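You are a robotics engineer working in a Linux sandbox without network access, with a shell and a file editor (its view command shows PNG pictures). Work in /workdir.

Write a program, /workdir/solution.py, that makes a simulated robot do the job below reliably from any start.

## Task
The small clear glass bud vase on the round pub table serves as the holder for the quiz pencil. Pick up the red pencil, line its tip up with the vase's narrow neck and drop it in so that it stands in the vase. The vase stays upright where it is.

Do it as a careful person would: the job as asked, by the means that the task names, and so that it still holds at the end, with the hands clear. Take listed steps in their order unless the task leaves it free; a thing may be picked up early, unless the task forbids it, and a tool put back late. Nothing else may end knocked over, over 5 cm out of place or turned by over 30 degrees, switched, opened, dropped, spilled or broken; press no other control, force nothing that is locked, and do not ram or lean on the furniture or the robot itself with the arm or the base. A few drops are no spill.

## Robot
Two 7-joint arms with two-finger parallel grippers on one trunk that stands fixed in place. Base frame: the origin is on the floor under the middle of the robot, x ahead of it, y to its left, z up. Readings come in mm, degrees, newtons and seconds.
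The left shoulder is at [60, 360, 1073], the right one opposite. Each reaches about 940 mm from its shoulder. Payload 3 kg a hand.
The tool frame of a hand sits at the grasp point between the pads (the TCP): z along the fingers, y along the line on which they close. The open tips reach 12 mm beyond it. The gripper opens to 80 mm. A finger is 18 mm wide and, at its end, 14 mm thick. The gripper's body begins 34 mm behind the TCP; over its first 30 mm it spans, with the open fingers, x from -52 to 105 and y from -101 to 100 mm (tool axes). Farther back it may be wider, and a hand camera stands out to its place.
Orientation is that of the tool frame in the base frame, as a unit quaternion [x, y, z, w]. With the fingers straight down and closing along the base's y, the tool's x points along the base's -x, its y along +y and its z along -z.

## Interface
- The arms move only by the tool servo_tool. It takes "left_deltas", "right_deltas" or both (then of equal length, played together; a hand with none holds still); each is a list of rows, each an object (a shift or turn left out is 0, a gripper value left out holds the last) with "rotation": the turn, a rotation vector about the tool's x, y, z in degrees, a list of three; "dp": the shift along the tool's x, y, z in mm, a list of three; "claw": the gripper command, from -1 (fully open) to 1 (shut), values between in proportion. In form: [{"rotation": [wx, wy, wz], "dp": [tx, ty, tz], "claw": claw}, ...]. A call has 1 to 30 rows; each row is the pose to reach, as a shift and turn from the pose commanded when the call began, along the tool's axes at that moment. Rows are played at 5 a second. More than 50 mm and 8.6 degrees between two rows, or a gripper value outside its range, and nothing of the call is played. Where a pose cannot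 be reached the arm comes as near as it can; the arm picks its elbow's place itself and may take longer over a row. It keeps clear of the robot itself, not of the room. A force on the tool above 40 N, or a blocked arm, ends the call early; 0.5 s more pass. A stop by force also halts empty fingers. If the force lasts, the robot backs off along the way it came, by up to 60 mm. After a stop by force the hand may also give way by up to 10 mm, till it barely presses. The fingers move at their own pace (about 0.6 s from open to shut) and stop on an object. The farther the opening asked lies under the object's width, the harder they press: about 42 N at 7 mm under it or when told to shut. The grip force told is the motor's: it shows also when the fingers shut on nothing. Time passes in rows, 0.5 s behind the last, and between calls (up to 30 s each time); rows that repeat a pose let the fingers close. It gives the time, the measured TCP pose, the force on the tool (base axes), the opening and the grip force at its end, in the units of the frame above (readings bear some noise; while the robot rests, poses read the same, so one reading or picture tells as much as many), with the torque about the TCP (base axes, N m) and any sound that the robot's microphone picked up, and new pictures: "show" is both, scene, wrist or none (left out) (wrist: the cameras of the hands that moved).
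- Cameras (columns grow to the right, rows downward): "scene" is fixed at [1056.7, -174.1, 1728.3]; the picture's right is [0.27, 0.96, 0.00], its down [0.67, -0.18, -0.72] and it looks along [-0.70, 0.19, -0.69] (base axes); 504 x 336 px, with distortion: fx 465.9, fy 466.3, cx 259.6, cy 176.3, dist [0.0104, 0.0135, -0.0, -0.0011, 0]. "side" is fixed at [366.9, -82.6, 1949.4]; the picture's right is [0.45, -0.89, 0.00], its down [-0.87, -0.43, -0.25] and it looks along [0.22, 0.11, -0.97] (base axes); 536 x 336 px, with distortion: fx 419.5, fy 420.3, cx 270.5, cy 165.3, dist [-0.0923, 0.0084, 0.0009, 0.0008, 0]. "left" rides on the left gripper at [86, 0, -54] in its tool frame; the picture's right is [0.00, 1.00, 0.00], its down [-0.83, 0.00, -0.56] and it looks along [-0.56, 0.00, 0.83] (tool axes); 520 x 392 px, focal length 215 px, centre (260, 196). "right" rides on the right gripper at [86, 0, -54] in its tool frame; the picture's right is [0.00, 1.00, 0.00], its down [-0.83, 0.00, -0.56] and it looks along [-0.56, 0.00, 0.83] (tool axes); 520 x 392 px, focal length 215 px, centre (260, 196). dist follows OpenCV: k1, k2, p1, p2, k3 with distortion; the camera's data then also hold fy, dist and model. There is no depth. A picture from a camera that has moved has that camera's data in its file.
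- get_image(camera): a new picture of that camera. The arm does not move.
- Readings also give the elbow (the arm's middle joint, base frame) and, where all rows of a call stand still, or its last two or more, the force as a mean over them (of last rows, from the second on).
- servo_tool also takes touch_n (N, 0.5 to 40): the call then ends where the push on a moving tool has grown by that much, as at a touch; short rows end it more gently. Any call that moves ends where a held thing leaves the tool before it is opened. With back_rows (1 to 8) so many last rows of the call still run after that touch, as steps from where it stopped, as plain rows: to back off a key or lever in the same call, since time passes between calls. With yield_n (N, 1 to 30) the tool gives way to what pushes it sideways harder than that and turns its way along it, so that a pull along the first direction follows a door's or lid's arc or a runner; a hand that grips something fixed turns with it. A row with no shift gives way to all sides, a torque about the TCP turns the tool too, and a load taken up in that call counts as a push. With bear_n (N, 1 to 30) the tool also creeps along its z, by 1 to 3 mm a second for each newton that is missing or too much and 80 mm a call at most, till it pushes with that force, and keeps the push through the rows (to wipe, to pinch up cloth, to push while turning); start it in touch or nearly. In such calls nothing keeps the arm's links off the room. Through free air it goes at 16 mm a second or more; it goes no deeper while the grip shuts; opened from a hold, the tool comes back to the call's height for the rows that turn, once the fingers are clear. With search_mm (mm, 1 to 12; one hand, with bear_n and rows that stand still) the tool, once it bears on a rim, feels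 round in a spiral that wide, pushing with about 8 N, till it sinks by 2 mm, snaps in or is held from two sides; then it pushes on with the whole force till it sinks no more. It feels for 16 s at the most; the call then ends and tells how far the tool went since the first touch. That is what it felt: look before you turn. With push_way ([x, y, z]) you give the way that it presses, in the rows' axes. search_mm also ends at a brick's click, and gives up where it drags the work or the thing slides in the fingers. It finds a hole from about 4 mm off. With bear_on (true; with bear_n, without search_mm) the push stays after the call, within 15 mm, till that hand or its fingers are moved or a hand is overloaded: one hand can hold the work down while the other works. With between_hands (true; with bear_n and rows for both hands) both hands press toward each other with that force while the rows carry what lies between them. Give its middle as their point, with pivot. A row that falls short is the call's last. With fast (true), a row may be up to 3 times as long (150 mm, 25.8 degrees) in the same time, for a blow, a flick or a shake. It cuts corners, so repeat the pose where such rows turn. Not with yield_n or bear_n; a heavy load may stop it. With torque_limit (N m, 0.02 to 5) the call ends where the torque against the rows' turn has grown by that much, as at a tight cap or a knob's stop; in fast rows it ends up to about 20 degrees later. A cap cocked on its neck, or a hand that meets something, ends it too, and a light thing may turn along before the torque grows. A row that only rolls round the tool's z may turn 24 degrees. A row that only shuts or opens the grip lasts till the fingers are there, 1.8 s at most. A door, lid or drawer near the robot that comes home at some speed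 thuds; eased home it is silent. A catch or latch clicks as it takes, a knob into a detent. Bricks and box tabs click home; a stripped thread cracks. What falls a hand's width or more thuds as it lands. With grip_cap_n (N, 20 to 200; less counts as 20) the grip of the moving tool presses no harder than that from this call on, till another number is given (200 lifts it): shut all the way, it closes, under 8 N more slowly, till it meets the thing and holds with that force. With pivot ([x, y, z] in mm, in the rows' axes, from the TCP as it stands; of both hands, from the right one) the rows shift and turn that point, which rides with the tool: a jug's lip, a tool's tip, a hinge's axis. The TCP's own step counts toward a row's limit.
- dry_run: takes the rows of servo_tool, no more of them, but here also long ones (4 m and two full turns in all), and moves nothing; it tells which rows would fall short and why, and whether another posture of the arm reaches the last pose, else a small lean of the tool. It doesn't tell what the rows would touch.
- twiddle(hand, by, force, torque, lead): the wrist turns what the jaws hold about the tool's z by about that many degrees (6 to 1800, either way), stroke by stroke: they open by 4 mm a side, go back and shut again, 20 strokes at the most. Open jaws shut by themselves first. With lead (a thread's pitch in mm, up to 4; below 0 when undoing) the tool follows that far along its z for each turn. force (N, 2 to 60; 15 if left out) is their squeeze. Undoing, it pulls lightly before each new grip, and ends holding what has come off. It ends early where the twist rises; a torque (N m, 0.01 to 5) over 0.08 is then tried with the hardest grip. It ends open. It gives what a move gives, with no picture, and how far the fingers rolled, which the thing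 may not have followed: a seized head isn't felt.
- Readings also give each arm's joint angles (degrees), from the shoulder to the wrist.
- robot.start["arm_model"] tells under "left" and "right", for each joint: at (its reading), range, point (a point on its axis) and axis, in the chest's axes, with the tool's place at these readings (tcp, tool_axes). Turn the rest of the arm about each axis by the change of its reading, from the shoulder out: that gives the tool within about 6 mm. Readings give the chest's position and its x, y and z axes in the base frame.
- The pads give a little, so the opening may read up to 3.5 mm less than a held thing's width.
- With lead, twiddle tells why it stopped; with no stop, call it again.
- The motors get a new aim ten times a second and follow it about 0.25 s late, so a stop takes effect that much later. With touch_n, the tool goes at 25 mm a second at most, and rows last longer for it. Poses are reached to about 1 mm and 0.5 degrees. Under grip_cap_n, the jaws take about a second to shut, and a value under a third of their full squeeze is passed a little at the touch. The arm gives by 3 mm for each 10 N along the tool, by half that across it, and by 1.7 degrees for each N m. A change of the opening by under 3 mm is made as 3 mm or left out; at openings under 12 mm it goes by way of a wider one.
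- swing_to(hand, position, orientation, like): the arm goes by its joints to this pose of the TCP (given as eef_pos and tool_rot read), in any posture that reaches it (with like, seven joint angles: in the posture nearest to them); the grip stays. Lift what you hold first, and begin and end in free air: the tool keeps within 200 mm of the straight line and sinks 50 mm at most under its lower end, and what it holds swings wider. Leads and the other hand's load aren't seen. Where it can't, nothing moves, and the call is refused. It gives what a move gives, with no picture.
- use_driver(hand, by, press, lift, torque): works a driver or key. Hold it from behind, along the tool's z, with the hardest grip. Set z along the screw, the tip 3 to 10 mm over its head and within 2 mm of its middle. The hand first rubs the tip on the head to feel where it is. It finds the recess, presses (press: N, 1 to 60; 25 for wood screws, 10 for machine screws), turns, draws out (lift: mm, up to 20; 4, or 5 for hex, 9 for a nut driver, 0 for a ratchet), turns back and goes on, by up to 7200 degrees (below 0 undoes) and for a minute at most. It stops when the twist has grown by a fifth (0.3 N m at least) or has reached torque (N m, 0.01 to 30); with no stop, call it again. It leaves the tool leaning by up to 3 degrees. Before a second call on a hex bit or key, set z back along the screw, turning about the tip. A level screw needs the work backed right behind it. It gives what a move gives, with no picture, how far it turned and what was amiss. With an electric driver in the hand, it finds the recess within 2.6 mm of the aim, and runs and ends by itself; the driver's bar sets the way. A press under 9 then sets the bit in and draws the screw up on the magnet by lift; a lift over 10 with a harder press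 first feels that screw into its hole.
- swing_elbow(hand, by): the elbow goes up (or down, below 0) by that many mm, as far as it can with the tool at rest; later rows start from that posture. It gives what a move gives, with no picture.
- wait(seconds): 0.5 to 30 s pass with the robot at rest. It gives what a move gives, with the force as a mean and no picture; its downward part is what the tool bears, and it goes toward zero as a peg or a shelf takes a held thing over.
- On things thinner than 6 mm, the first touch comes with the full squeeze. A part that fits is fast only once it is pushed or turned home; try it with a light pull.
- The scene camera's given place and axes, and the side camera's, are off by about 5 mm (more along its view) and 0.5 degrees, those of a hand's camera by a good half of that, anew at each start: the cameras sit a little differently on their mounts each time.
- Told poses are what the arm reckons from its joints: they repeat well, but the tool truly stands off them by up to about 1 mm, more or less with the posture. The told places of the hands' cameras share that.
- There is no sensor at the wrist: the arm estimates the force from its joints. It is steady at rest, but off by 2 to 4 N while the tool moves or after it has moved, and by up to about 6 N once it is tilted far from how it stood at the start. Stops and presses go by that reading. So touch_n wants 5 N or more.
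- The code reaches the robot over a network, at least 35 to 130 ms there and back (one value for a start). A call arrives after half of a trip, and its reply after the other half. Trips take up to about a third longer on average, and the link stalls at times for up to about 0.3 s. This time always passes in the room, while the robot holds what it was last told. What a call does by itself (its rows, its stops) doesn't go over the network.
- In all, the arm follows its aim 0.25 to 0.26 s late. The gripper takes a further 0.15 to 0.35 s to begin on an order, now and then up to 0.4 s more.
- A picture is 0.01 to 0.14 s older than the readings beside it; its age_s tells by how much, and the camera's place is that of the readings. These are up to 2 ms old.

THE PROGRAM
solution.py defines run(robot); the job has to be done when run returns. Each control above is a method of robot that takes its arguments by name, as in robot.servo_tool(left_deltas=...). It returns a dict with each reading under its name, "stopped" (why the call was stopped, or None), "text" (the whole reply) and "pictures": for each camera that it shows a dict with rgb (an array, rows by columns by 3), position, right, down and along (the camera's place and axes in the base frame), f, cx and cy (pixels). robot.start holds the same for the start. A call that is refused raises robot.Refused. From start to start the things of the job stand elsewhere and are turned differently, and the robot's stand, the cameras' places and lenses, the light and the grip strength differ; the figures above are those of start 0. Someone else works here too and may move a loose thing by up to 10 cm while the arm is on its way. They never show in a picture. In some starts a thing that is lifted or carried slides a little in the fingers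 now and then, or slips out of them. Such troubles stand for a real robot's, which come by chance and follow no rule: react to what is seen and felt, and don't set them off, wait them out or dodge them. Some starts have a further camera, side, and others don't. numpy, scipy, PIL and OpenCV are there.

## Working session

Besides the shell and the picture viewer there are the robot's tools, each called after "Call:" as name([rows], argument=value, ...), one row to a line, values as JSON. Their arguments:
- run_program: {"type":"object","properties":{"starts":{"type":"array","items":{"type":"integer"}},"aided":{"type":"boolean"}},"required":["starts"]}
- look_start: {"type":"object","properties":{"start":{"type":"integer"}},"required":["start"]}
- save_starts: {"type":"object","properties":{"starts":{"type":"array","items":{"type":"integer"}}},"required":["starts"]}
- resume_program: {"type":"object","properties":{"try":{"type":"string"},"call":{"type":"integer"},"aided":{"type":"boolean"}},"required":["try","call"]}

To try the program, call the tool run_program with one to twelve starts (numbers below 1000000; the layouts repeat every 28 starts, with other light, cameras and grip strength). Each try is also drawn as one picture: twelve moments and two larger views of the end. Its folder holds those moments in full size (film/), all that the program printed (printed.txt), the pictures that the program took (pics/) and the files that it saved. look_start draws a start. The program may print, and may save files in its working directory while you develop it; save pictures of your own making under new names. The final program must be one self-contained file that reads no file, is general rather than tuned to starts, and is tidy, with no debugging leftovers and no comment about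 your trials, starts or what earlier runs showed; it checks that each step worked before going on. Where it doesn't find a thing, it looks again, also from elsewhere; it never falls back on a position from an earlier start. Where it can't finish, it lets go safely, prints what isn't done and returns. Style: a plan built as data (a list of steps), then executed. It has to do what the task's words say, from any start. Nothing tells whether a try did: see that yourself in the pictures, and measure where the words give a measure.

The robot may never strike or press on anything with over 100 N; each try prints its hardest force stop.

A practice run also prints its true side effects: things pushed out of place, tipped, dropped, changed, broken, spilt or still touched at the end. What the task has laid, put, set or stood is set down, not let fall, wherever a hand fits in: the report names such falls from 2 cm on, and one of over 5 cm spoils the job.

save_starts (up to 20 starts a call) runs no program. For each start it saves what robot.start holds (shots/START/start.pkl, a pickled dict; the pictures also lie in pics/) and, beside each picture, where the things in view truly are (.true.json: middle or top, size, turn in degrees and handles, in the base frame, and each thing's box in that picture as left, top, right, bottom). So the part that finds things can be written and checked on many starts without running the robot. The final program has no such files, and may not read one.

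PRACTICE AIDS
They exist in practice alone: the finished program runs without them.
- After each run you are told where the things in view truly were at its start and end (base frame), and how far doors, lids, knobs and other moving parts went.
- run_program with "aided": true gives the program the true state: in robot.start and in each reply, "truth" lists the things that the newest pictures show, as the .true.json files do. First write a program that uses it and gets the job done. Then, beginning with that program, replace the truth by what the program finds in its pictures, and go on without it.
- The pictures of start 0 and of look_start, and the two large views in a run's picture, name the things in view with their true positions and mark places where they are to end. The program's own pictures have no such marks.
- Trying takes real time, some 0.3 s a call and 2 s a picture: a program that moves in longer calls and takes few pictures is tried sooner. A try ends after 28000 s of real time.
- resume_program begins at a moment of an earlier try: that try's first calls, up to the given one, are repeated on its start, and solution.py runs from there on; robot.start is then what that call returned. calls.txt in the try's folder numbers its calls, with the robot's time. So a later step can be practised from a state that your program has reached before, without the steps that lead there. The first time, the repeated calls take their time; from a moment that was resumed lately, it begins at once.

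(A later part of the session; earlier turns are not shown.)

```bash
cd /workdir; cat dev/p_head.py dev/p_pencil.py
```

```text
"""Stand the red pencil, tip down, in the glass bud vase.

One hand takes the pencil by its eraser end, turns it upright and lowers it through
the neck. The other hand's camera watches tip and lip from two sides, and the scene
camera from a third; the errors of the mounts cancel out of the offset between them.
Lengths are in mm and angles in degrees, in the robot's base frame.
"""
import itertools
from collections import Counter, namedtuple

import cv2
import numpy as np
from scipy.spatial.transform import Rotation

UP = np.array([0.0, 0.0, 1.0])
HANDS = ("left", "right")
OTHER = {"left": "right", "right": "left"}
SIDE = {"left": 1.0, "right": -1.0}

# The pencil, in mm from its middle toward its tip.
ERASER_END, RED_FROM, RED_TO, TIP_END = -86.0, -64.0, 74.0, 86.0
PENCIL_RADIUS = 3.8

# The vase: (height, outer radius) of its wall, its lip and its inner floor.
VASE_WALL = np.array([(2, 22.5), (10, 27), (20, 30.5), (30, 31.8), (40, 31), (50, 27.5), (60, 21.5),
                      (70, 14), (80, 9.3), (90, 8.3), (120, 8.3), (130, 8.8), (140, 10.3), (150, 12)])
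LIP_HEIGHT, LIP_RADIUS, VASE_FLOOR = 149.0, 11.0, 12.0
STANDING_HEIGHT = VASE_FLOOR + TIP_END - ERASER_END

# The hand, in its tool frame: its camera, and balls (x, y, z, radius) that cover it.
CAMERA_PLACE = np.array([86.0, 0.0, -54.0])
CAMERA_AXES = np.array([[0, 1, 0], [-0.8275, 0, -0.5615], [-0.5615, 0, 0.8275]])
HAND_BALLS = np.array([(0, y, -62, 31) for y in (-76, -38, 0, 38, 76)]
                      + [(-36, 0, -54, 25), (86, 0, -54, 26), (50, 0, -70, 20), (0, -60, -125, 45),
                         (0, 60, -125, 45), (0, 0, -130, 52), (0, 0, -180, 56), (0, 0, -225, 56)], float)
FINGER_REACH, FINGER_HALF_WIDTH = 12.5, 9.0
FULL_OPENING, PICK_OPENING = 80.0, 34.0

APPROACH = 30.0         # height of the look before the fingers go down to the table
HOVER = 26.0            # height of the tip over the lip while it is lined up
LAST_DROP = 6.0         # what is left for the pencil to fall when the fingers open
LIFTS = ((-110, 0), (-55, 0), (0, 0), (60, 0), (110, 0), (160, 0), (110, -40), (110, 40), (60, -80), (60, 80),
         (190, -25), (190, 25))  # ways up from the table: how far toward the shoulder, and by what angle aside
GRID_STEP = 3.0         # spacing of the places on the table that are tried for the vase
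LIP_MATCH = 0.085       # how clearly the vase's outline has to show in a close picture
ATTEMPTS = 14

LOOSE, HELD, RELEASED, STANDING = "loose", "held", "released", "standing"  # what the pencil is

Pencil = namedtuple("Pencil", "middle toward_tip")
Pose = namedtuple("Pose", "position axes")
Grip = namedtuple("Grip", "at camera_side lean skew")
Visit = namedtuple("Visit", "hand grip held poses joints")  # a way between the table and the free air above
Step = namedtuple("Step", "name action stages")

# A grip tells where along the pencil the fingers are, whether the camera is on the tip's side, how far the tool
# leans along the pencil, and how far the jaws turn it on the table as they shut. The first set lets the pencil go
# into the vase; the others only serve to lay it somewhere handier.
VASE_GRIPS, PLAIN_GRIPS, AWKWARD_GRIPS = [[Grip(*grip) for grip in itertools.product(*choices)] for choices in (
    ([-62], (1, -1), (0, 12, -12, 22, -22), [0]),
    ((-62, -30, 0, 30, 60), (1, -1), (0, 12, -12, 22, -22), [0]),
    ((-74, -30, 30, 68), (1, -1), (0, 22, -22, 35, -35), (0, 20, -20, 36, -36)))]


class Setback(Exception):
    """A step did not work out; the job is taken up again from a fresh look."""


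# ---------------------------------------------------------------- geometry

def unit(v):
    v = np.asarray(v, float)
    return v / np.linalg.norm(v, axis=-1, keepdims=True)


def level(azimuth):
    a = np.radians(azimuth)
    return np.stack([np.cos(a), np.sin(a), np.zeros_like(a)], -1)


def turn(axis, degrees):
    return Rotation.from_rotvec(unit(axis) * degrees, degrees=True).as_matrix()


def angle(a, b):
    return np.degrees(np.arccos(np.clip(np.sum(unit(a) * unit(b), -1), -1, 1)))


def point_on(pencil, along):
    return pencil.middle + np.multiply.outer(along, pencil.toward_tip)


def slid(pencil, by):
    return Pencil(point_on(pencil, by), pencil.toward_tip)


def between(pencil, other, share):
    return Pencil(*(a + share * (b - a) for a, b in zip(pencil, other)))


def off_axis(point, pencil):
    return np.linalg.norm(np.cross(point - pencil.middle, pencil.toward_tip))


def gripped_at(held):
    """Where along a held pencil the middle of the fingertips is."""
    return (np.array([0, 0, FINGER_REACH - PENCIL_RADIUS]) - held.middle) @ held.toward_tip


def meet(origins, directions, weights=None):
    """The point nearest to all rays, and the widest miss."""
    across = np.array([np.eye(3) - np.outer(d, d) for d in unit(directions)])
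    pulls = np.einsum("nij,nj->ni", across, origins)
    point = np.linalg.lstsq(np.average(across, 0, weights), np.average(pulls, 0, weights), rcond=None)[0]
    return point, np.linalg.norm(across @ point - pulls, axis=1).max()


def blend(start, end, share):
    """The pose that lies this share of the way from one pose to another; also for arrays of poses."""
    twist = Rotation.from_matrix(end.axes @ np.swapaxes(start.axes, -1, -2)).as_rotvec()
    return Pose(start.position + share * (end.position - start.position),
                Rotation.from_rotvec(share * twist).as_matrix() @ start.axes)


def raised(pose, height):
    return Pose(pose.position + UP * height, pose.axes)


def in_hand(pose, pencil):
    return Pencil((pencil.middle - pose.position) @ pose.axes, pencil.toward_tip @ pose.axes)


def in_room(pose, held):
    return Pencil(pose.position + pose.axes @ held.middle, pose.axes @ held.toward_tip)


def held_by(grip):
    """Where a pencil lies in the hand when the fingertips take it off the table with this grip."""
    sine, cosine = np.sin(np.radians(grip.lean)), np.cos(np.radians(grip.lean))
    toward_tip = np.array([grip.camera_side * cosine, 0, sine])
    down = np.array([-grip.camera_side * sine, 0, cosine])
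    depth = FINGER_REACH * cosine + FINGER_HALF_WIDTH * abs(sine) - PENCIL_RADIUS
    return Pencil(down * depth + toward_tip * (FINGER_REACH * sine - grip.at), toward_tip)


def skewed(pencil, grip, share=1.0):
    """Where a lying pencil is when this grip has shut on it, or has done this share of its turn."""
    toward_tip = turn(UP, share * grip.skew) @ pencil.toward_tip
    return Pencil(point_on(pencil, grip.at) - grip.at * toward_tip, toward_tip)


def awkwardness(grip):
    return abs(grip.at) / 100 + abs(grip.lean) / 30 + (grip.skew / 20) ** 2


def holding(held, pencil, jaws):
    """The tool's poses that put a held pencil at a place, with the jaws closing along these directions."""
    def triad(toward_tip, jaws):
        normal = unit(np.cross(toward_tip, jaws))
        return np.stack(np.broadcast_arrays(toward_tip, np.cross(normal, toward_tip), normal), -1)

    axes = triad(pencil.toward_tip, jaws) @ triad(held.toward_tip, np.array([0.0, 1.0, 0.0])).T
    return Pose(pencil.middle - axes @ held.middle, axes)


def from_above(held, pencil):
    """The tool's pose that has a held pencil lying level at a place."""
    return holding(held, pencil, np.cross(pencil.toward_tip, UP) * np.sign(held.toward_tip[0]))


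def deepest_tip(held):
    """How far below the lip the tip can go before it nears the vase's floor, or the fingers the lip."""
    corners = np.array(list(itertools.product((-FINGER_HALF_WIDTH, FINGER_HALF_WIDTH), [0], (-10, FINGER_REACH))))
    free_length = ((point_on(held, TIP_END) - corners) @ held.toward_tip).min()
    return min(LIP_HEIGHT - VASE_FLOOR - LAST_DROP, free_length - 8)


# ---------------------------------------------------------------- pictures

class View:
    """A picture, its camera, and the maps that the finders read from it."""

    def __init__(self, picture, on_hand):
        self.rgb = picture["rgb"].astype(np.float32)
        self.eye = np.array(picture["position"], float)
        self.axes = np.array([picture["right"], picture["down"], picture["along"]], float)
        self.focal = np.array([picture["f"], picture.get("fy", picture["f"])])
        self.centre = np.array([picture["cx"], picture["cy"]])
        self.dist = np.array(picture.get("dist", np.zeros(5)), float)
        self.on_hand = on_hand
        self.slack = 5.0 if on_hand else 10.0
        r, g, b = cv2.GaussianBlur(self.rgb, (0, 0), 0.7).transpose(2, 0, 1)
        self.red = (r - g - 0.7 * np.maximum(g - b, 0)) / (r + 15)
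        self.yellow = (g - b) / (g + 15)

    def project(self, points):
        local = (points - self.eye) @ self.axes.T
        depth = np.maximum(local[..., 2], 1e-3)
        x, y = np.clip(local[..., 0] / depth, -1.5, 1.5), np.clip(local[..., 1] / depth, -1.5, 1.5)
        k1, k2, p1, p2, k3 = self.dist
        r2 = x * x + y * y
        gain = 1 + r2 * (k1 + r2 * (k2 + r2 * k3))
        bent = np.stack([x * gain + 2 * p1 * x * y + p2 * (r2 + 2 * x * x),
                         y * gain + 2 * p2 * x * y + p1 * (r2 + 2 * y * y)], -1)
        return self.centre + self.focal * bent

    def ray(self, pixel):
        flat = ((pixel - self.centre) / self.focal).reshape(1, 1, 2)
        return unit(np.append(cv2.undistortPoints(flat, np.eye(3), self.dist), 1) @ self.axes)

    def shows(self, points):
        """Whether the points lie in the picture, clear of the gripper's body."""
        size = np.array(self.rgb.shape[1::-1]) * (1, 0.85 if self.on_hand else 1)
        at = self.project(points)
        return np.all((at > 4) & (at < size - 4), -1)

    def sample(self, image, points):
        """The image's values at points of the room; 0 outside the picture."""
        at = self.project(points).astype(np.float32)
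        values = cv2.remap(image, at.reshape(-1, at.shape[-2], 2), None, cv2.INTER_LINEAR)
        return values.reshape(at.shape[:-1] + image.shape[2:])


# ---------------------------------------------------------------- finding the pencil

def red_strokes(view):
    """The end rays of each long, thin, red patch of the picture."""
    relief = cv2.morphologyEx(view.red, cv2.MORPH_TOPHAT, np.ones((19, 19), np.uint8))
    mask = ((relief > 0.17) & (view.red > 0.2)).astype(np.uint8)
    _, labels, stats, _ = cv2.connectedComponentsWithStats(mask)
    strokes = []
    for label in np.flatnonzero(stats[1:, cv2.CC_STAT_AREA] > 30) + 1:
        pixels = np.argwhere(labels == label)[:, ::-1].astype(float)
        middle = pixels.mean(0)
        _, spread, directions = np.linalg.svd(pixels - middle, full_matrices=False)
        along = (pixels - middle) @ directions[0]
        if spread[0] > 5 * spread[1] and np.ptp(along) > 18:
            strokes.append([view.ray(middle + end * directions[0]) for end in (along.min(), along.max())])
    return strokes


def red_profile(view, points, across):
    """How much redder the picture is at these points than on both sides of them."""
    red = [view.sample(view.red, points + across * offset) for offset in (0, -10, 10)]
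    return np.clip(red[0] - np.maximum(red[1], red[2]), 0, 0.4)


def shaft_redness(view, points, across):
    """How red a shaft through these points shows. Glare may whiten a facet, so the reddest one counts."""
    return red_profile(view, points + np.arange(-3, 3.1, 1.5)[:, None, None] * across, across).max(0).mean()


def fit_shaft(view, guess, across, along, slack, lean):
    """Shift and lean a guess sideways till it lies on the picture's red line."""
    shifts = np.linspace(-slack, slack, 49)
    slopes = np.radians(np.linspace(-lean, lean, 21))
    offsets = shifts[:, None, None] + slopes[:, None] * (along - along.mean())
    points = point_on(guess, along) + offsets[..., None] * across
    fit = sum(weight * view.sample(view.red, points + across * offset).mean(-1)
              for offset, weight in ((-7.5, -1), (-5.5, -1), (-3, 1), (-1, 1), (1, 1), (3, 1), (5.5, -1), (7.5, -1)))
    i, j = np.unravel_index(np.argmax(fit), fit.shape)
    return Pencil(guess.middle + (shifts[i] - slopes[j] * along.mean()) * across,
                  unit(guess.toward_tip + slopes[j] * across))


def near_side(view, pencil):
    """The line of the pencil's surface that faces the camera."""
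    facing = unit(np.cross(np.cross(pencil.toward_tip, view.eye - pencil.middle), pencil.toward_tip))
    return Pencil(pencil.middle + PENCIL_RADIUS * facing, pencil.toward_tip)


def fit_ends(view, line, slack, ends):
    """How far along itself to shift a pencil so that its paint ends where the picture's does, and how clearly."""
    surface = near_side(view, line)
    shifts = np.arange(-slack, slack + 0.1, 0.5)[:, None]
    reach = np.linspace(0.5, 8, 8)
    step = sum(view.sample(view.red, point_on(surface, shifts + end - np.sign(end) * reach)).mean(1)
               - view.sample(view.red, point_on(surface, shifts + end + np.sign(end) * reach)).mean(1)
               for end in ends)
    return shifts[np.argmax(step), 0], step.max() / len(ends)


def tip_vote(view, pencil):
    """Above 0 where yellow wood and pink eraser lie at the ends that the pencil's direction says."""
    def mean(image, start, stop):
        return view.sample(image, point_on(pencil, np.linspace(start, stop, 6))[None]).mean()

    wood = mean(view.yellow, RED_TO + 3, RED_TO + 9) - mean(view.yellow, RED_FROM - 9, RED_FROM - 3)
    pink = mean(view.red, RED_FROM - 19, RED_FROM - 15) - mean(view.red, RED_TO + 15, RED_TO + 19)
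    return wood + pink


def lying_guesses(views, table):
    """Level lines of the shaft's length on which red strokes of two pictures agree."""
    strokes = [(view, ends) for view in views for ends in red_strokes(view)]
    guesses = []
    for (a, ends_a), (b, ends_b) in itertools.combinations(strokes, 2):
        for paired in (ends_b, ends_b[::-1]) if np.linalg.norm(a.eye - b.eye) > 100 else ():
            (p, miss_p), (q, miss_q) = [meet([a.eye, b.eye], rays) for rays in zip(ends_a, paired)]
            height = (p[2] + q[2]) / 2 if table is None else table + PENCIL_RADIUS
            if (max(miss_p, miss_q) < 10 and 110 < np.linalg.norm(q - p) < 170
                    and max(abs(p[2] - height), abs(q[2] - height)) < 20 and height < min(a.eye[2], b.eye[2])):
                p[2] = q[2] = height
                if all(np.linalg.norm((p + q) / 2 - known.middle) > 10 for known in guesses):
                    guesses.append(Pencil((p + q) / 2, unit(q - p)))
    return guesses


def find_pencil(views, table):
    """The lying pencil that the pictures agree on best, or None. The table's height may be unknown."""
    along = np.arange(RED_FROM, RED_TO, 3.0)
    best, best_score = None, 0.45
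    for guess in lying_guesses(views, table):
        across = np.cross(UP, guess.toward_tip)
        seen, score, vote = [], 0.0, 0.0
        for view in views:
            line = fit_shaft(view, guess, across, along, 16, 4)
            shift, ends = fit_ends(view, line, 24, (RED_FROM, RED_TO))
            line = slid(line, shift)
            red = red_profile(view, point_on(line, along), across).mean()
            if red > 0.15:
                score += red
                vote += np.clip(tip_vote(view, line), -0.3, 0.3)
                seen.append((view, line, np.clip(ends, 0.02, 0.3) / view.slack ** 2))
        if score > best_score and abs(vote) > 0.15:
            centres = [point_on(line, (RED_FROM + RED_TO) / 2) - view.eye for view, line, _ in seen]
            weights = [weight for _, _, weight in seen]
            centre, _ = meet([view.eye for view, _, _ in seen], centres, weights)
            if table is not None:
                centre[2] = table + PENCIL_RADIUS
            toward_tip = np.sign(vote) * unit(np.average([line.toward_tip for _, line, _ in seen], 0, weights))
            best, best_score = Pencil(centre - toward_tip * (RED_FROM + RED_TO) / 2, toward_tip), score
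    return best


def fit_close_end(view, line, across, end):
    """How far along itself to shift a pencil so that this end lies as a close picture shows it, and how well it does.

    Glare may whiten a facet, so the best of several lines counts, and sharp edges count beside redness.
    """
    shifts = np.arange(-24, 24.1, 0.5)[:, None]
    colour = np.log(cv2.GaussianBlur(view.rgb, (0, 0), 0.7) + 20)

    def strip(axis, span, offsets):
        return point_on(axis, shifts + np.linspace(*span, 10)) + offsets[:, None, None, None] * across

    def paint(*span):
        points = strip(near_side(view, line), span, np.arange(-4, 5, 2))
        return np.minimum(red_profile(view, points, across).max(0) / 0.25, 1)

    def anything(*span):
        rows = view.sample(colour, strip(line, span, np.linspace(-7.5, 7.5, 21)))
        edges = np.abs(rows[4:] + rows[:-4] - 2 * rows[2:-2]).max(-1)
        on_both_sides = np.minimum(edges[:8].max(0), edges[9:].max(0))
        return np.maximum(np.minimum(on_both_sides / 0.5, 1), paint(*span))

    if end == TIP_END:
        fit = 2.5 * (paint(RED_TO - 11, RED_TO - 1) - paint(RED_TO + 1, RED_TO + 11)).mean(1)
    else:
        fit = (paint(RED_FROM + 1, RED_FROM + 11) - paint(RED_FROM - 11, RED_FROM - 1)
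               + 2 * anything(ERASER_END + 1, ERASER_END + 9) - 2 * anything(ERASER_END - 20, ERASER_END - 2)).mean(1)
    return shifts[np.argmax(fit), 0], fit.max()


def recheck_pencil(view, pencil):
    """The lying pencil as a hand just above it sees it, or None if it is not there."""
    across = np.cross(UP, pencil.toward_tip)
    along = np.arange(RED_FROM + 2, RED_TO - 2, 2.0)
    along = along[view.shows(point_on(pencil, along))]
    if len(along) < 8:
        return None
    line = fit_shaft(view, pencil, across, along, 12, 5)
    if shaft_redness(view, point_on(line, along), across) < 0.15:
        return None
    for end in (ERASER_END, TIP_END):
        place = point_on(line, end + 4 * np.sign(end))
        if view.shows(place) and np.linalg.norm((place - view.eye)[:2]) < 155:
            shift, fit = fit_close_end(view, line, across, end)
            return slid(line, shift) if fit > 1.1 else None
    return line


def trace_shaft(views, line, along, slack, lean, square_to=None):
    """The line in the room that two pictures show near a guess, or None. It may be known to be square to an axis."""
    normals, offsets = [], []
    for view in views:
        across = unit(np.cross(line.toward_tip, line.middle - view.eye))
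        shown = along[view.shows(point_on(line, along))]
        if len(shown) < 12:
            return None
        fit = fit_shaft(view, line, across, shown, slack, lean)
        if shaft_redness(view, point_on(fit, shown), across) < 0.1:
            return None
        normals.append(unit(np.cross(fit.toward_tip, fit.middle - view.eye)))
        offsets.append(normals[-1] @ fit.middle)
    toward_tip = np.linalg.svd(normals + ([] if square_to is None else [1.5 * square_to]))[2][-1]
    toward_tip *= np.sign(toward_tip @ line.toward_tip)
    anchor = np.linalg.solve(normals + [toward_tip], offsets + [toward_tip @ point_on(line, along[-1])])
    return Pencil(anchor - along[-1] * toward_tip, toward_tip)


def find_held(views, pose, held, lip):
    """The pencil in the fingers, from pictures of two sides, or None. It may have swivelled or slid in the grip."""
    guess, jaws = in_room(pose, held), pose.axes[:, 1]
    pivot = point_on(guess, gripped_at(held))
    along = np.arange(gripped_at(held) + 20, RED_TO - 2, 2.0)
    along = along[point_on(guess, along)[:, 2] > lip[2] + 4]

    def match(view, line):
        across = unit(np.cross(line.toward_tip, line.middle - view.eye))
        points = point_on(line, along) + np.arange(-8, 8.1, 2)[:, None, None] * across
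        return red_profile(view, points, across).mean(-1).max()

    swivels = [Pencil(pivot + turn(jaws, by) @ (guess.middle - pivot), turn(jaws, by) @ guess.toward_tip)
               for by in sorted(np.arange(-100, 100.1, 2), key=abs)]
    line = max(swivels, key=lambda line: sum(np.sqrt(match(view, line)) for view in views))
    for slack, lean in ((12, 5), (3, 1.5)):
        line = line and trace_shaft(views, line, along, slack, lean, jaws)
    if line is None or point_on(line, RED_TO)[2] < lip[2] + 15:
        return line
    (first, step), (second, other_step) = [fit_ends(view, line, 60, (RED_TO,)) for view in views]
    return slid(line, (first + second) / 2) if abs(first - second) < 8 and min(step, other_step) > 0.1 else line


def find_standing(views, lip):
    """The pencil standing in the vase, from pictures of two sides, or None."""
    line = Pencil(lip + UP * (VASE_FLOOR + TIP_END - LIP_HEIGHT), -UP)
    for slack, lean in ((12, 8), (3, 2)):
        line = line and trace_shaft(views, line, np.arange(RED_FROM, 20, 2.0), slack, lean)
    return line if line and angle(line.toward_tip, -UP) < 15 and off_axis(lip, line) < LIP_RADIUS + 7 else None
```

```bash
cd /workdir; cat dev/p_vase.py dev/p_arm.py
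```

```text
# ---------------------------------------------------------------- finding the vase

def line_field(view):
    """Per pixel, how clearly a line or edge runs there, and which way (as a doubled angle)."""
    grey = cv2.GaussianBlur(np.log(view.rgb.mean(2) + 12), (0, 0), 1.0)
    gy, gx = np.gradient(grey)
    (gxy, gxx), gyy = np.gradient(gx), np.gradient(gy, axis=0)
    energy = gx * gx + gy * gy + 2.5 * (gxx * gxx + gyy * gyy + 2 * gxy * gxy)
    field = np.dstack([gx * gx - gy * gy + 2.5 * (gxx * gxx - gyy * gyy), 2 * gx * gy + 5 * gxy * (gxx + gyy)])
    around = cv2.GaussianBlur(np.sqrt(energy), (0, 0), 6)
    field /= (energy + 2 * around ** 2 + 0.012 ** 2)[..., None]
    return field - cv2.GaussianBlur(field, (0, 0), 8)


def outline_match(view, field, feet):
    """How well the picture shows the bulb, the neck and the lip of a vase at each of these places."""
    def match(points, normals):
        values = view.sample(field, points)
        nx, ny = normals @ view.axes[0], normals @ view.axes[1]
        return (values[..., 0] * (nx * nx - ny * ny) + values[..., 1] * 2 * nx * ny) / (nx * nx + ny * ny + 1e-9)

    to_eye = view.eye - feet
    bearing = np.degrees(np.arctan2(to_eye[:, 1:2], to_eye[:, :1]))
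    parts = []
    for heights in (np.arange(4, 80, 5.0), np.arange(82, 138, 8.0)):
        radii = np.interp(heights, *VASE_WALL.T)
        slopes = (np.interp(heights + 3, *VASE_WALL.T) - np.interp(heights - 3, *VASE_WALL.T)) / 6
        cosine = (radii + slopes * (to_eye[:, 2:] - heights)) / np.hypot(to_eye[:, :1], to_eye[:, 1:2])
        aside = np.degrees(np.arccos(np.clip(cosine, -1, 1)))
        sides = [match(feet[:, None] + out * radii[:, None] + UP * heights[:, None], out - UP * slopes[:, None])
                 for out in (level(bearing + aside), level(bearing - aside))]
        parts.append(((sides[0] + sides[1]) * (np.abs(cosine) < 1)).mean(1) / 2)
    out = level(np.arange(0, 360, 15.0))
    lip = feet[:, None] + UP * LIP_HEIGHT + out * LIP_RADIUS
    parts.append(match(lip, np.cross(lip - view.eye, np.cross(UP, out))).mean(1))
    return np.stack(parts, 1)


def vase_evidence(view, grid):
    """A map over the table of how much this picture speaks for a vase standing there."""
    field = line_field(view)
    parts = np.vstack([outline_match(view, field, feet) for feet in np.array_split(grid.reshape(-1, 3), 12)])
    evidence = np.maximum(parts @ (0.25, 0.25, 0.5), 0).reshape(grid.shape[:2]).astype(np.float32) ** 2
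    width = 2 * round(view.slack / GRID_STEP) + 1
    return cv2.dilate(evidence, cv2.getStructuringElement(cv2.MORPH_ELLIPSE, (width, width)))


def fit_lip(view, guess, slack):
    """The ray to the middle of the vase's lip near a guess, and how clearly the vase shows there."""
    sight = unit(guess - view.eye)
    across = unit(np.cross(sight, UP))
    steps = np.arange(-slack, slack + 0.1, 0.5)
    lips = (guess + steps[:, None, None] * across + steps[:, None] * np.cross(across, sight)).reshape(-1, 3)
    match = outline_match(view, line_field(view), lips - UP * LIP_HEIGHT) @ (0.2, 0.3, 0.5)
    smooth = cv2.GaussianBlur(match.reshape(len(steps), -1), (0, 0), 3)  # the glass shows as several lines
    middle = cv2.GaussianBlur(smooth, (0, 0), 3.5) * (smooth > 0.7 * smooth.max())
    return unit(lips[np.argmax(middle)] - view.eye), smooth.max()


def find_lip(views, guess, slack):
    """The middle of the vase's lip from close pictures of two sides, or None.

    Like the held pencil, it is placed by its sideways bearings alone, so that both share the camera's error.
    """
    rays, matches = zip(*[fit_lip(view, guess, slack) for view in views])
    normals = np.cross(rays, UP)[:, :2]
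    place = np.linalg.solve(normals, [normal @ view.eye[:2] for normal, view in zip(normals, views)])
    heights = [view.eye[2] + ray[2] * np.linalg.norm(place - view.eye[:2]) / np.linalg.norm(ray[:2])
               for view, ray in zip(views, rays)]
    clear = min(matches) > LIP_MATCH and np.mean(matches) > LIP_MATCH + 0.02
    return np.append(place, np.mean(heights)) if clear and np.ptp(heights) < 14 else None


def cross_check(overview, views, lip, pencil):
    """The lip's place, corrected by how a third camera shows it beside the held pencil, if it shows both."""
    acrosses = [unit(np.cross(lip - view.eye, UP)) for view in (*views, overview)]
    along, line = np.arange(RED_FROM + 25, RED_TO - 2, 2.0), pencil
    for slack, lean in ((14, 2), (3, 1.5)):
        line = fit_shaft(overview, line, acrosses[-1], along, slack, lean)
    expected = lip + point_on(line, RED_TO) - point_on(pencil, RED_TO)
    ray, match = fit_lip(overview, expected, 10)
    offset = (overview.eye + ray * np.linalg.norm(expected - overview.eye) - expected) @ acrosses[-1]
    if shaft_redness(overview, point_on(line, along), acrosses[-1]) < 0.25 or match < 0.11 or abs(offset) > 5:
        return lip
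    return lip + np.linalg.lstsq(acrosses, [0, 0, offset], rcond=None)[0]


def shows_vase(view, lip):
    return fit_lip(view, lip, 8)[1] > LIP_MATCH


def clutter(views, spot):
    """How far from bare the table looks round a spot. The plainest picture counts: an arm may be in the others."""
    patch = (point_on(spot, np.arange(-112, 113, 4))[:, None]
             + np.arange(-48, 49, 4)[:, None] * np.cross(UP, spot.toward_tip))
    greys = [np.log(view.sample(view.rgb, patch).mean(2) + 12) for view in views if view.shows(patch).all()]
    return min((np.percentile(np.abs(grey - cv2.blur(grey, (7, 7))), 99) for grey in greys), default=1.0)


# ---------------------------------------------------------------- the arms

class Arm:
    """Kinematics of one arm, for arrays of postures."""

    def __init__(self, model, chest, chest_axes):
        self.start = np.array(model["at"], float)
        self.low, self.high = np.array(model["range"], float).T + ((7,), (-7,))
        self.low[3] = 34  # short of the stretched elbow
        self.points = chest + np.array(model["point"]) @ chest_axes
        self.axes = unit(np.array(model["axis"]) @ chest_axes)
        self.tool = Pose(chest + np.array(model["tcp"]) @ chest_axes,
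                         Rotation.from_matrix((np.array(model["tool_axes"]) @ chest_axes).T).as_matrix())

    def chain(self, joints):
        """The joints' places and axes, and the tool's pose."""
        turned, shift = np.tile(np.eye(3), (len(joints), 1, 1)), np.zeros((len(joints), 3))
        points, axes = [], []
        for point, axis, by in zip(self.points, self.axes, np.radians(joints - self.start).T):
            points.append(turned @ point + shift)
            axes.append(turned @ axis)
            turned = turned @ Rotation.from_rotvec(by[:, None] * axis).as_matrix()
            shift = points[-1] - turned @ point
        tool = Pose(turned @ self.tool.position + shift, turned @ self.tool.axes)
        return np.stack(points, 1), np.stack(axes, 1), tool

    def solve(self, goal, seeds, rounds=50):
        """Postures near the seeds that reach the goals, and which of them do."""
        joints = np.array(np.broadcast_to(seeds, (len(goal.position), 7)), float)
        for left in range(rounds, 0, -1):
            points, axes, tool = self.chain(joints)
            error = np.hstack([(goal.position - tool.position) / 300,
                               Rotation.from_matrix(goal.axes @ tool.axes.transpose(0, 2, 1)).as_rotvec()])
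            motion = np.concatenate([np.cross(axes, tool.position[:, None] - points) / 300, axes], 2)
            inverse = motion @ np.linalg.inv(motion.transpose(0, 2, 1) @ motion + 2e-3 * np.eye(6))
            ease = np.radians(self.start - joints) * (0.1, 0, 0.1, 0, 0, 0, 0) * (left > 15)
            step = ease + np.einsum("nij,nj->ni", inverse, error - np.einsum("nji,nj->ni", motion, ease))
            step *= np.minimum(1, 0.4 / (np.abs(step).max(1, keepdims=True) + 1e-9))
            joints = np.clip(joints + np.degrees(step), self.low, self.high)
        return joints, np.linalg.norm(error, axis=1) < 0.003

    def follow(self, poses, rolls=(-110, 0, 110)):
        """Postures along ways of poses, tried from several rolls of the wrist.

        Gives which way each result belongs to, and its postures (way, pose, joint).
        """
        count = len(poses[0].position)
        ways = np.tile(np.arange(count), len(rolls))
        joints = np.repeat([[*self.start[:6], roll - 20] for roll in rolls], count, 0)
        trail = np.zeros((len(ways), 0, 7))
        for k, pose in enumerate(poses):
            solved, good = self.solve(Pose(pose.position[ways], pose.axes[ways]), joints, 14 if k else 50)
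            if k:
                good &= np.abs(solved - joints).max(1) < 35
            ways, joints = ways[good], solved[good]
            trail = np.concatenate([trail[good], joints[:, None]], 1)
            if not len(ways):
                return ways, np.zeros((0, len(poses), 7))
        return ways, trail

    def strain(self, joints):
        """Grows as postures near the joints' limits."""
        return np.sum((2 * (joints - self.low) / (self.high - self.low) - 1) ** 6, -1)

    def balls(self, joints, opening, held=None):
        """Balls (x, y, z, radius) that cover the arm: its links, then the hand."""
        points, axes, tool = self.chain(joints)
        shoulder, elbow, wrist = points[:, 1], points[:, 3], points[:, 5]
        links = ([(shoulder + share * (elbow - shoulder), 75) for share in (0.3, 0.65, 1)]
                 + [(elbow + share * (wrist - elbow), 70) for share in (0.2, 0.4, 0.6, 0.8, 1)]
                 + [(wrist + axes[:, 5] * aside, 58) for aside in (-65, 65)])
        links = np.stack([np.insert(centres, 3, radius, 1) for centres, radius in links], 1)
        return np.concatenate([links, hand_balls(tool, opening, held)], 1)


PENCIL_BALLS = 10
FOREARM_ON, BODY = slice(4, None), slice(4, 10 + len(HAND_BALLS))  # BODY leaves out fingers and pencil


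def hand_balls(pose, opening, held=None):
    """Balls that cover the gripper's body, its fingers and what they hold; also for arrays of poses."""
    local = [*HAND_BALLS] + [(0, side * (opening / 2 + out), z, radius)
                             for side in (-1, 1) for out, z, radius in ((7, 2, 12), (14, -20, 16))]
    if held is not None:
        local += [(*point, 8) for point in point_on(held, np.linspace(ERASER_END, TIP_END, PENCIL_BALLS))]
    local = np.array(local)
    centres = pose.position[..., None, :] + local[:, :3] @ np.swapaxes(pose.axes, -1, -2)
    return np.concatenate([centres, np.broadcast_to(local[:, 3:], centres.shape[:-1] + (1,))], -1)


def gap(balls, others):
    """For each posture's balls, the least distance to a set of other balls."""
    return np.min([(np.linalg.norm(balls[..., :3] - other[:3], axis=-1) - balls[..., 3]).min(-1) - other[3]
                   for other in others.reshape(-1, 4)], 0)


def lowest(balls):
    return (balls[..., 2] - balls[..., 3]).min(1)


class Rig:
    """The robot: its readings, its pictures and its moves."""

    def __init__(self, robot):
        self.robot, self.now = robot, robot.start
        chest, chest_axes = np.array(self.now["chest position"]), np.array(self.now["chest axes"])
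        self.arms = {hand: Arm(self.now["arm_model"][hand], chest, chest_axes) for hand in HANDS}
        self.fixed_cameras = [name for name in self.now["pictures"] if name not in HANDS]
        self.held = dict.fromkeys(HANDS)
        self.free_height = min(self.pose(hand).position[2] for hand in HANDS) - 40
        self.rest = {hand: self.rest_posture(hand) for hand in HANDS}
        self.last_eyes, self.shunned_eyes = [], []
        self.random = np.random.default_rng(0)

    def rest_posture(self, hand):
        arm = self.arms[hand]
        place = arm.points[0] + (350, 0, 310)
        return arm.solve(Pose(place[None], np.diag([-1.0, 1.0, -1.0])[None]), arm.start)[0][0]

    def pose(self, hand):
        return Pose(np.array(self.now[hand + "_eef_pos"], float),
                    Rotation.from_quat(self.now[hand + "_tool_rot"]).as_matrix())

    def joints(self, hand):
        return np.array(self.now[hand + "_joint angles"], float)

    def opening(self, hand):
        return self.now[hand + "_width"]

    def balls(self, hand, joints=None):
        joints = self.joints(hand) if joints is None else joints
        return self.arms[hand].balls(joints.reshape(-1, 7), self.opening(hand), self.held[hand])

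    def look(self, camera):
        return View(self.robot.get_image(camera=camera)["pictures"][camera], camera in HANDS)

    def servo(self, hand, rows, **options):
        self.now = self.robot.servo_tool(**{hand + "_deltas": rows}, **options)

    def grip(self, hand, opening):
        self.servo(hand, [{"claw": 1 - 2 * opening / FULL_OPENING}] * 3)

    def play(self, hand, poses, **options):
        """Lead the tool through these poses, one a row."""
        here = self.pose(hand)
        self.servo(hand, [{"dp": ((pose.position - here.position) @ here.axes).tolist(),
                           "rotation": Rotation.from_matrix(here.axes.T @ pose.axes).as_rotvec(degrees=True).tolist()}
                          for pose in poses], **options)

    def distance(self, hand, goal):
        return np.linalg.norm(self.pose(hand).position - goal.position)

    def fell_short(self, hand):
        return Setback(f"the {hand} hand did not reach its goal ({self.now['stopped'] or 'out of reach'})")

    def glide(self, hand, goal, step=25.0, touch=None):
        """Go straight to a pose, in rows of this length. Tells whether a touch ended the move."""
        for _ in range(2):
            here = self.pose(hand)
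            twist = Rotation.from_matrix(here.axes.T @ goal.axes).magnitude()
            count = max(np.linalg.norm(goal.position - here.position) / step, np.degrees(twist) / 4)
            shares = np.linspace(0, 1, int(np.clip(np.ceil(count), 2, 30)) + 1)[1:]
            self.play(hand, [blend(here, goal, share) for share in shares], **({"touch_n": touch} if touch else {}))
            if touch and self.now["stopped"]:
                return True
            if self.distance(hand, goal) < 6:
                return False
            if self.now["stopped"]:
                break
        raise self.fell_short(hand)

    def swing_room(self, hand, joints):
        """The room to spare in these postures: above all that stands on the table, and off the other arm."""
        balls = self.balls(hand, joints)
        return np.stack([lowest(balls[:, FOREARM_ON]) - self.free_height, gap(balls, self.balls(OTHER[hand])) - 35], 1)

    def stray(self, hand, ways):
        """How far a held pencil leaves the track between the ends of each way, which is known to be over the table."""
        if self.held[hand] is None:
            return np.zeros(len(ways))
        places = in_room(self.arms[hand].chain(ways.reshape(-1, 7))[2], self.held[hand]).middle
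        places = places[:, :2].reshape(len(ways), -1, 1, 2)
        track = np.linspace(places[0, 0, 0], places[0, -1, 0], 12)
        return np.maximum(np.linalg.norm(places - track, axis=3).min(2).max(1) - 40, 0)

    def route(self, hand, goal):
        """Postures to pass on a clear way to a goal, or None."""
        arm, start = self.arms[hand], self.joints(hand)
        room = self.swing_room(hand, np.array([start, goal]))
        if room[1].min() < -20:
            return None
        needed = np.minimum(room.min(0), 0) - 3
        spread = self.random.uniform(3, 45, (2000, 1))
        vias = start + self.random.uniform(0, 1, spread.shape) * (goal - start)
        vias += self.random.uniform(0, np.minimum(spread / 30, 1)) * (self.rest[hand] - vias)
        vias = np.clip(vias + self.random.normal(0, spread, vias.shape), arm.low, arm.high)
        vias[0] = (start + goal) / 2
        ways = np.concatenate([np.linspace(start, vias, 12, axis=1), np.linspace(vias, goal, 12, axis=1)], 1)
        cost = np.linalg.norm(np.diff(ways, axis=1), axis=2).sum(1) + 2 * self.stray(hand, ways)
        for batch in np.split(np.argsort(cost), [1, *range(50, len(ways), 150)]):
            clear = (self.swing_room(hand, ways[batch]) > needed).reshape(len(batch), -1).all(1)
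            if clear.any():
                best = batch[np.argmax(clear)]
                return [vias[best], goal] if best else [goal]
        return None

    def swing(self, hand, goal):
        """Go to a posture by the joints, in short legs that keep to the planned way."""
        route = self.route(hand, goal) if np.abs(goal - self.joints(hand)).max() > 1 else []
        if route is None:
            raise Setback(f"there is no clear way for the {hand} arm")
        for target in route:
            start = self.joints(hand)
            legs = int(np.ceil((np.abs(target - start).max() - 1) / 60))
            for k in range(1, legs + 1):
                self.swing_leg(hand, start + (target - start) * k / legs)

    def swing_leg(self, hand, joints):
        """One leg of a swing; where the robot declines to swing, the tool is led along the same way."""
        tools = self.arms[hand].chain(np.linspace(self.joints(hand), joints, 21)[1:])[2]
        way = [Pose(*pose) for pose in zip(*tools)]
        try:
            self.now = self.robot.swing_to(hand=hand, position=way[-1].position.tolist(), like=joints.tolist(),
                                           orientation=Rotation.from_matrix(way[-1].axes).as_quat().tolist())
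        except self.robot.Refused:
            self.play(hand, way)
        if self.distance(hand, way[-1]) > 12:
            raise self.fell_short(hand)

    def park(self, hand):
        self.swing(hand, self.rest[hand])

    def viewpoints(self, hand, target, others, distances=(190, 230, 280, 340)):
        """Postures from which the hand's camera sees a point, clear of these balls: azimuths, joints, costs."""
        azimuth, pitch, distance, roll = np.array(list(itertools.product(
            np.arange(-120, 121, 10.0), (38, 50), distances, (0, 90, 180, 270)))).T
        sight = level(azimuth) * np.cos(np.radians(pitch))[:, None] - UP * np.sin(np.radians(pitch))[:, None]
        right = Rotation.from_rotvec(sight * roll[:, None], degrees=True).apply(level(azimuth + 90))
        axes = np.stack([right, np.cross(sight, right), sight], 2) @ CAMERA_AXES
        eyes = target - sight * distance[:, None]
        arm = self.arms[hand]
        ways, trail = arm.follow([Pose(eyes - axes @ CAMERA_PLACE, axes)], rolls=(-60, 60))
        joints = trail[:, 0]
        balls = arm.balls(joints, FULL_OPENING)
        good = (gap(balls, others) > 45) & (lowest(balls[:, FOREARM_ON]) > self.free_height + 5)
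        shares = np.linspace(0, 0.8, 9)[:, None]
        sight_lines = eyes[ways, None] + shares * (target - eyes[ways])[:, None]
        good &= gap(np.dstack([sight_lines, np.zeros(sight_lines.shape[:2])]), others) > 12
        cost = (arm.strain(joints) + distance[ways] / 60 + np.abs(joints - self.rest[hand]).max(1) / 100
                - np.minimum(gap(balls, others), 90) / 50
                + 4 * sum(angle(sight[ways], target - eye) < 14 for eye in self.shunned_eyes))
        return azimuth[ways][good], joints[good], cost[good]

    def stereo_postures(self, hand, target, others):
        """Two postures that show a point from well different sides, or None."""
        azimuth, joints, cost = self.viewpoints(hand, target, others)
        sine = np.abs(np.sin(np.radians(azimuth[:, None] - azimuth)))
        travel = np.abs(joints[:, None] - joints).max(2)
        total = np.where(sine > 0.55, cost[:, None] + cost + 6 / np.maximum(sine, 0.1) + travel / 60, np.inf)
        if not np.isfinite(total).any():
            return None
        return joints[list(np.unravel_index(np.argmin(total), total.shape))]

    def look_from(self, hand, postures):
        """The hand's pictures from these postures, the nearest first."""
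        views = []
        for joints in sorted(postures, key=lambda joints: np.abs(joints - self.joints(hand)).max()):
            self.swing(hand, joints)
            self.now = self.robot.wait(seconds=0.6)  # a picture is older than its pose, so the arm has to be still
            views.append(self.look(hand))
        self.last_eyes = [view.eye for view in views]
        return views

    def shun_last_look(self):
        """Look from other sides from now on: glare or a thing behind the glass may have spoilt the last pictures."""
        self.shunned_eyes += self.last_eyes
        self.last_eyes = []
```

```bash
cd /workdir; sed -n 1,270p dev/p_job.py
```

```text
# ---------------------------------------------------------------- the job

def cheapest_first(options):
    return [option for _, option in sorted(options, key=lambda pair: pair[0])]


class Job:
    """What is known of the table, and the steps that do the job."""

    def __init__(self, robot):
        self.rig = Rig(robot)
        self.views = [View(picture, name in HANDS) for name, picture in robot.start["pictures"].items()]
        self.stage = LOOSE
        self.table = self.lip = self.pencil = None
        self.table_touched = False
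        self.hand = None            # the hand that last went for the pencil
        self.pick = None            # the visit by which the pencil is to be taken for the vase
        self.watch = None           # the other hand's two postures for lining up
        self.way_up = []            # the poses that lead the hand back into free air, while it is down
        self.misses = Counter()     # how often each hand's grip has failed to get the pencil
        self.setbacks_in_grip = 0

    # ------------------------------------------------------------ looking

    def free_hands(self):
        return [OTHER[self.hand]] if self.stage == HELD else list(HANDS)

    def look_afresh(self):
        """Forget the old pictures, and take wide ones with the free hands out of the way."""
        self.rig.shun_last_look()
        self.park(self.free_hands())
        self.views = [self.rig.look(camera) for camera in self.rig.fixed_cameras + self.free_hands()]

    def look_around(self, round_):
        """Add wide pictures of another part of the table."""
        rig = self.rig
        ahead, aside = ((720, 60), (520, 120), (850, 0), (680, 280))[round_ % 4]
        self.park(self.free_hands())
        for hand in self.free_hands():
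            target = np.array([ahead, SIDE[hand] * aside, rig.free_height - 170])
            _, joints, cost = rig.viewpoints(hand, target, rig.balls(OTHER[hand]), distances=(420, 500))
            if len(joints):
                self.views += rig.look_from(hand, [joints[np.argmin(cost)]])
                rig.park(hand)

    def look_closely(self, point):
        """Two close pictures of a point from different sides, or None."""
        for hand in sorted(self.free_hands(), key=lambda hand: -SIDE[hand] * point[1]):
            if OTHER[hand] in self.free_hands():
                self.rig.park(OTHER[hand])
            postures = self.rig.stereo_postures(hand, point, self.rig.balls(OTHER[hand]))
            if postures is not None:
                self.views += self.rig.look_from(hand, postures)
                return self.views[-2:]
        return None

    def lip_guesses(self):
        """Where the vase's lip may be: where it last was, then the places that the outline in all pictures favours."""
        if self.lip is not None:
            yield self.lip
        x, y = np.meshgrid(np.arange(340, 1050, GRID_STEP), np.arange(-450, 450, GRID_STEP))
        grid = np.dstack([x, y, np.full_like(x, self.table)])
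        evidence, counted = np.zeros(x.shape), 0
        for round_ in range(8):
            evidence += sum(vase_evidence(view, grid) for view in self.views[counted:])
            counted = len(self.views)
            guess = grid.reshape(-1, 3)[np.argmax(evidence)] + UP * LIP_HEIGHT
            yield guess
            evidence[np.hypot(x - guess[0], y - guess[1]) < 9] = -np.inf
            if round_ % 2:
                self.look_around(round_ // 2)

    def search_pencil(self):
        for round_ in range(5):
            if round_:
                self.look_around(round_ - 1)
            pencil = find_pencil(self.views, self.table)
            if pencil is not None:
                return pencil
        raise Setback("no pencil was seen on the table")

    def keep_above(self, height):
        """Have the arms swing clear of what stands this high on the table."""
        self.rig.free_height = self.table + height + 12

    def vase_balls(self):
        heights = np.arange(15, 150, 15.0)
        return np.array([(*self.lip[:2], self.table + z, np.interp(z, *VASE_WALL.T) + 3) for z in heights])

    # ------------------------------------------------------------ planning

    def from_vase(self, pencil):
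        """The shortest level way from the vase's axis to a lying pencil."""
        along = np.clip((self.lip - pencil.middle) @ pencil.toward_tip, ERASER_END, TIP_END)
        return (point_on(pencil, along) - self.lip) * (1, 1, 0)

    def visits(self, hand, options):
        """For each (cost, grip, pencil in the hand, pencil on the table), the best way down to it, with its cost."""
        rig, arm = self.rig, self.rig.arms[hand]
        ends = []
        for _, _, held, pencil in options:
            bottom, away = from_above(held, pencil), self.from_vase(pencil)
            near = bottom.position + UP * APPROACH + unit(away) * max(58 - np.linalg.norm(away), 0)
            inward = unit((arm.points[0] - near) * (1, 1, 0))
            for back, aside in LIFTS:
                top = near + back * turn(UP, aside) @ inward
                ends.append((bottom.position, near, (*top[:2], self.table + LIP_HEIGHT + 42), *bottom.axes))
        if not ends:
            return []
        ends = np.array(ends)
        bottom, near, top = [Pose(ends[:, k], ends[:, 3:]) for k in range(3)]
        poses = [bottom] + [blend(near, top, share) for share in np.linspace(0, 1, 6)]
        parked, vase = rig.balls(OTHER[hand], rig.rest[OTHER[hand]]), self.vase_balls()
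        best = {}
        for way, trail in zip(*arm.follow(poses)):
            option, lift = divmod(way, len(LIFTS))
            cost, grip, held, _ = options[option]
            balls = arm.balls(trail, PICK_OPENING, held)
            room = min(gap(balls[1:], vase).min(), gap(balls[0, :-PENCIL_BALLS], vase))
            if (room > 10 and gap(balls[-3:], parked).min() > 25 and lowest(balls[:, BODY]).min() > self.table + 12
                    and lowest(balls[-1:, FOREARM_ON])[0] > rig.free_height):
                near_edge = max(560 - top.position[way, 0], 0)
                cost += arm.strain(trail).max() + abs(LIFTS[lift][0]) / 200 + near_edge / 100 + 40 / min(room, 80)
                if option not in best or cost < best[option][0]:
                    route = [Pose(pose.position[way], pose.axes[way]) for pose in poses]
                    best[option] = cost, Visit(hand, grip, held, route, trail)
        return list(best.values())

    def picks(self, pencil, grips):
        """Ways to take a lying pencil with these grips, the easiest first."""
        room = min(np.linalg.norm(self.from_vase(pencil)), 40) - 1
        grips = [grip for grip in grips
                 if all(np.linalg.norm(self.from_vase(skewed(pencil, grip, share))) > room for share in (0.5, 1))]
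        found = []
        for hand in HANDS:
            found += self.visits(hand, [(awkwardness(grip) + 2 * max(self.misses[hand, grip] - 1, 0),
                                         grip, held_by(grip), skewed(pencil, grip)) for grip in grips])
        return cheapest_first(found)

    def put_downs(self, hand, held):
        """Ways to lay a held pencil on a bare spot before the robot, well clear of the vase; the best first."""
        options = []
        for x, y, heading in itertools.product((620, 680), range(-200, 201, 80), (0, 50, -50, 130, -130, 180)):
            spot = Pencil(np.array([x, y, self.table + PENCIL_RADIUS]), level(heading))
            if np.linalg.norm(self.from_vase(spot)) > 140:
                cost = np.linalg.norm(spot.middle - self.pencil.middle) / 200 + 10 * clutter(self.views, spot)
                options.append((cost + (abs(heading) > 90), None, held, spot))
        return cheapest_first(self.visits(hand, options))

    def insertion(self, hand, held):
        """The posture over the vase for a pencil held so, and the other hand's two lookouts; or None."""
        rig, arm = self.rig, self.rig.arms[hand]
        jaws = level(np.arange(0, 360, 10.0))
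        heights = [HOVER + 30, *np.linspace(HOVER, -deepest_tip(held), 5)]
        poses = [holding(held, Pencil(self.lip + UP * (TIP_END + height), -UP), jaws) for height in heights]
        ways, trails = arm.follow(poses)
        if not len(ways) or deepest_tip(held) < LIP_HEIGHT - VASE_FLOOR - 30:
            return None
        cost = (arm.strain(trails).max(1) + SIDE[hand] * poses[0].axes[ways, 1, 2]
                + np.abs(trails[:, 0] - rig.rest[hand]).max(1) / 150)
        parked = rig.balls(OTHER[hand], rig.rest[OTHER[hand]])
        clear = []
        for trail in trails[np.argsort(cost)]:
            balls = arm.balls(trail, FULL_OPENING)
            if (gap(balls[:, BODY], self.vase_balls()).min() > 10 and lowest(balls[:, BODY]).min() > self.table + 25
                    and gap(balls[0], parked) > 25):
                clear.append((trail[0], balls[:4]))
        for posture, balls in clear[:12:2]:
            watch = rig.stereo_postures(OTHER[hand], self.lip + UP * 20, balls)
            if watch is not None:
                return posture, watch
        return None

    def pick_for_vase(self, pencil):
        """The easiest way to take the pencil so that it can go into the vase, or None."""
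        return next((visit for visit in self.picks(pencil, VASE_GRIPS) if self.insertion(visit.hand, visit.held)), None)

    def shifts(self):
        """Ways to take the pencil and lay it elsewhere."""
        for grips in (PLAIN_GRIPS, AWKWARD_GRIPS):
            for pick in self.picks(self.pencil, grips)[:10]:
                yield from ((pick, place) for place in self.put_downs(pick.hand, pick.held)[:5])

    # ------------------------------------------------------------ handling

    def park(self, hands):
        """Put these hands to rest; one whose way is blocked goes last."""
        rig = self.rig
        for hand in sorted(hands, key=lambda hand: rig.route(hand, rig.rest[hand]) is None):
            rig.park(hand)

    def holds_pencil(self):
        return 3 < self.rig.opening(self.hand) < 11

    def check_grip(self):
        if not self.holds_pencil():
            raise Setback("the pencil is not in the fingers")

    def release(self, opening):
        self.rig.grip(self.hand, opening)
        self.rig.held[self.hand] = None

    def check_vase(self, visit):
        """Have the other hand make sure that the vase has not been moved."""
        rig, other = self.rig, OTHER[visit.hand]
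        for _ in range(3):
            _, joints, cost = rig.viewpoints(other, self.lip, rig.balls(visit.hand, visit.joints[::2]))
            if not len(joints) or shows_vase(*rig.look_from(other, [joints[np.argmin(cost)]]), self.lip):
                return
            rig.shun_last_look()
        raise Setback("the vase is not seen where it stood")

    def go_over(self, visit):
        self.rig.park(OTHER[visit.hand])
        self.rig.swing(visit.hand, visit.joints[-1])

    def go_down(self, visit):
        self.way_up = [raised(visit.poses[0], 10), visit.poses[1], visit.poses[-1]]
        self.rig.glide(self.hand, visit.poses[1])

    def go_up(self):
        """Straight up to the first pose's height, then on into free air."""
        rig = self.rig
        if self.way_up:
            here = rig.pose(self.hand)
            below = self.way_up[0].position[2] - here.position[2]
            if below > 3:
                rig.glide(self.hand, raised(here, below), step=8)
        for pose in self.way_up[1:]:
            rig.glide(self.hand, pose, step=16)
        self.way_up = []

    def touch_table(self, pose):
        """Lower the fingers to the table; gives how far above the pose they met it, or None if they did not."""
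        rig = self.rig
        for _ in range(4):
            before = rig.pose(self.hand).position[2]
            if not rig.glide(self.hand, raised(pose, -8), step=3, touch=6):
                return None
            height = rig.pose(self.hand).position[2]
            if height - pose.position[2] < 1.5 or before - height < 0.8:
                break
        return height - pose.position[2]

    def aim_at_pencil(self, visit):
        """The tool's pose round the pencil, by a new picture from just above it."""
        expected = Pencil(np.append(self.pencil.middle[:2], self.table + PENCIL_RADIUS), self.pencil.toward_tip)
        pencil = recheck_pencil(self.rig.look(self.hand), expected)
        if pencil is None:
            raise Setback("the pencil is not seen where it lay")
        self.pencil = pencil
        pose = from_above(visit.held, skewed(pencil, visit.grip))
        if gap(hand_balls(pose, PICK_OPENING), self.vase_balls()) < 4:
            raise Setback("the pencil lies too near the vase for this grip")
        return pose

    def straddle(self, visit):
        """Set the open fingers down on both sides of the pencil; gives its place in the hand."""
        rig = self.rig
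        goal = self.aim_at_pencil(visit)
        for _ in range(3):
            rig.glide(self.hand, raised(goal, 12), step=5, touch=12)
            above = self.touch_table(goal)  # None where the pencil's end juts over the table's edge
            if above is not None and above > (4 if self.table_touched else 9):
                raise Setback("the fingers were stopped above the table")
            if above is not None and not self.table_touched:
                self.table += above
                self.keep_above(LIP_HEIGHT)
```

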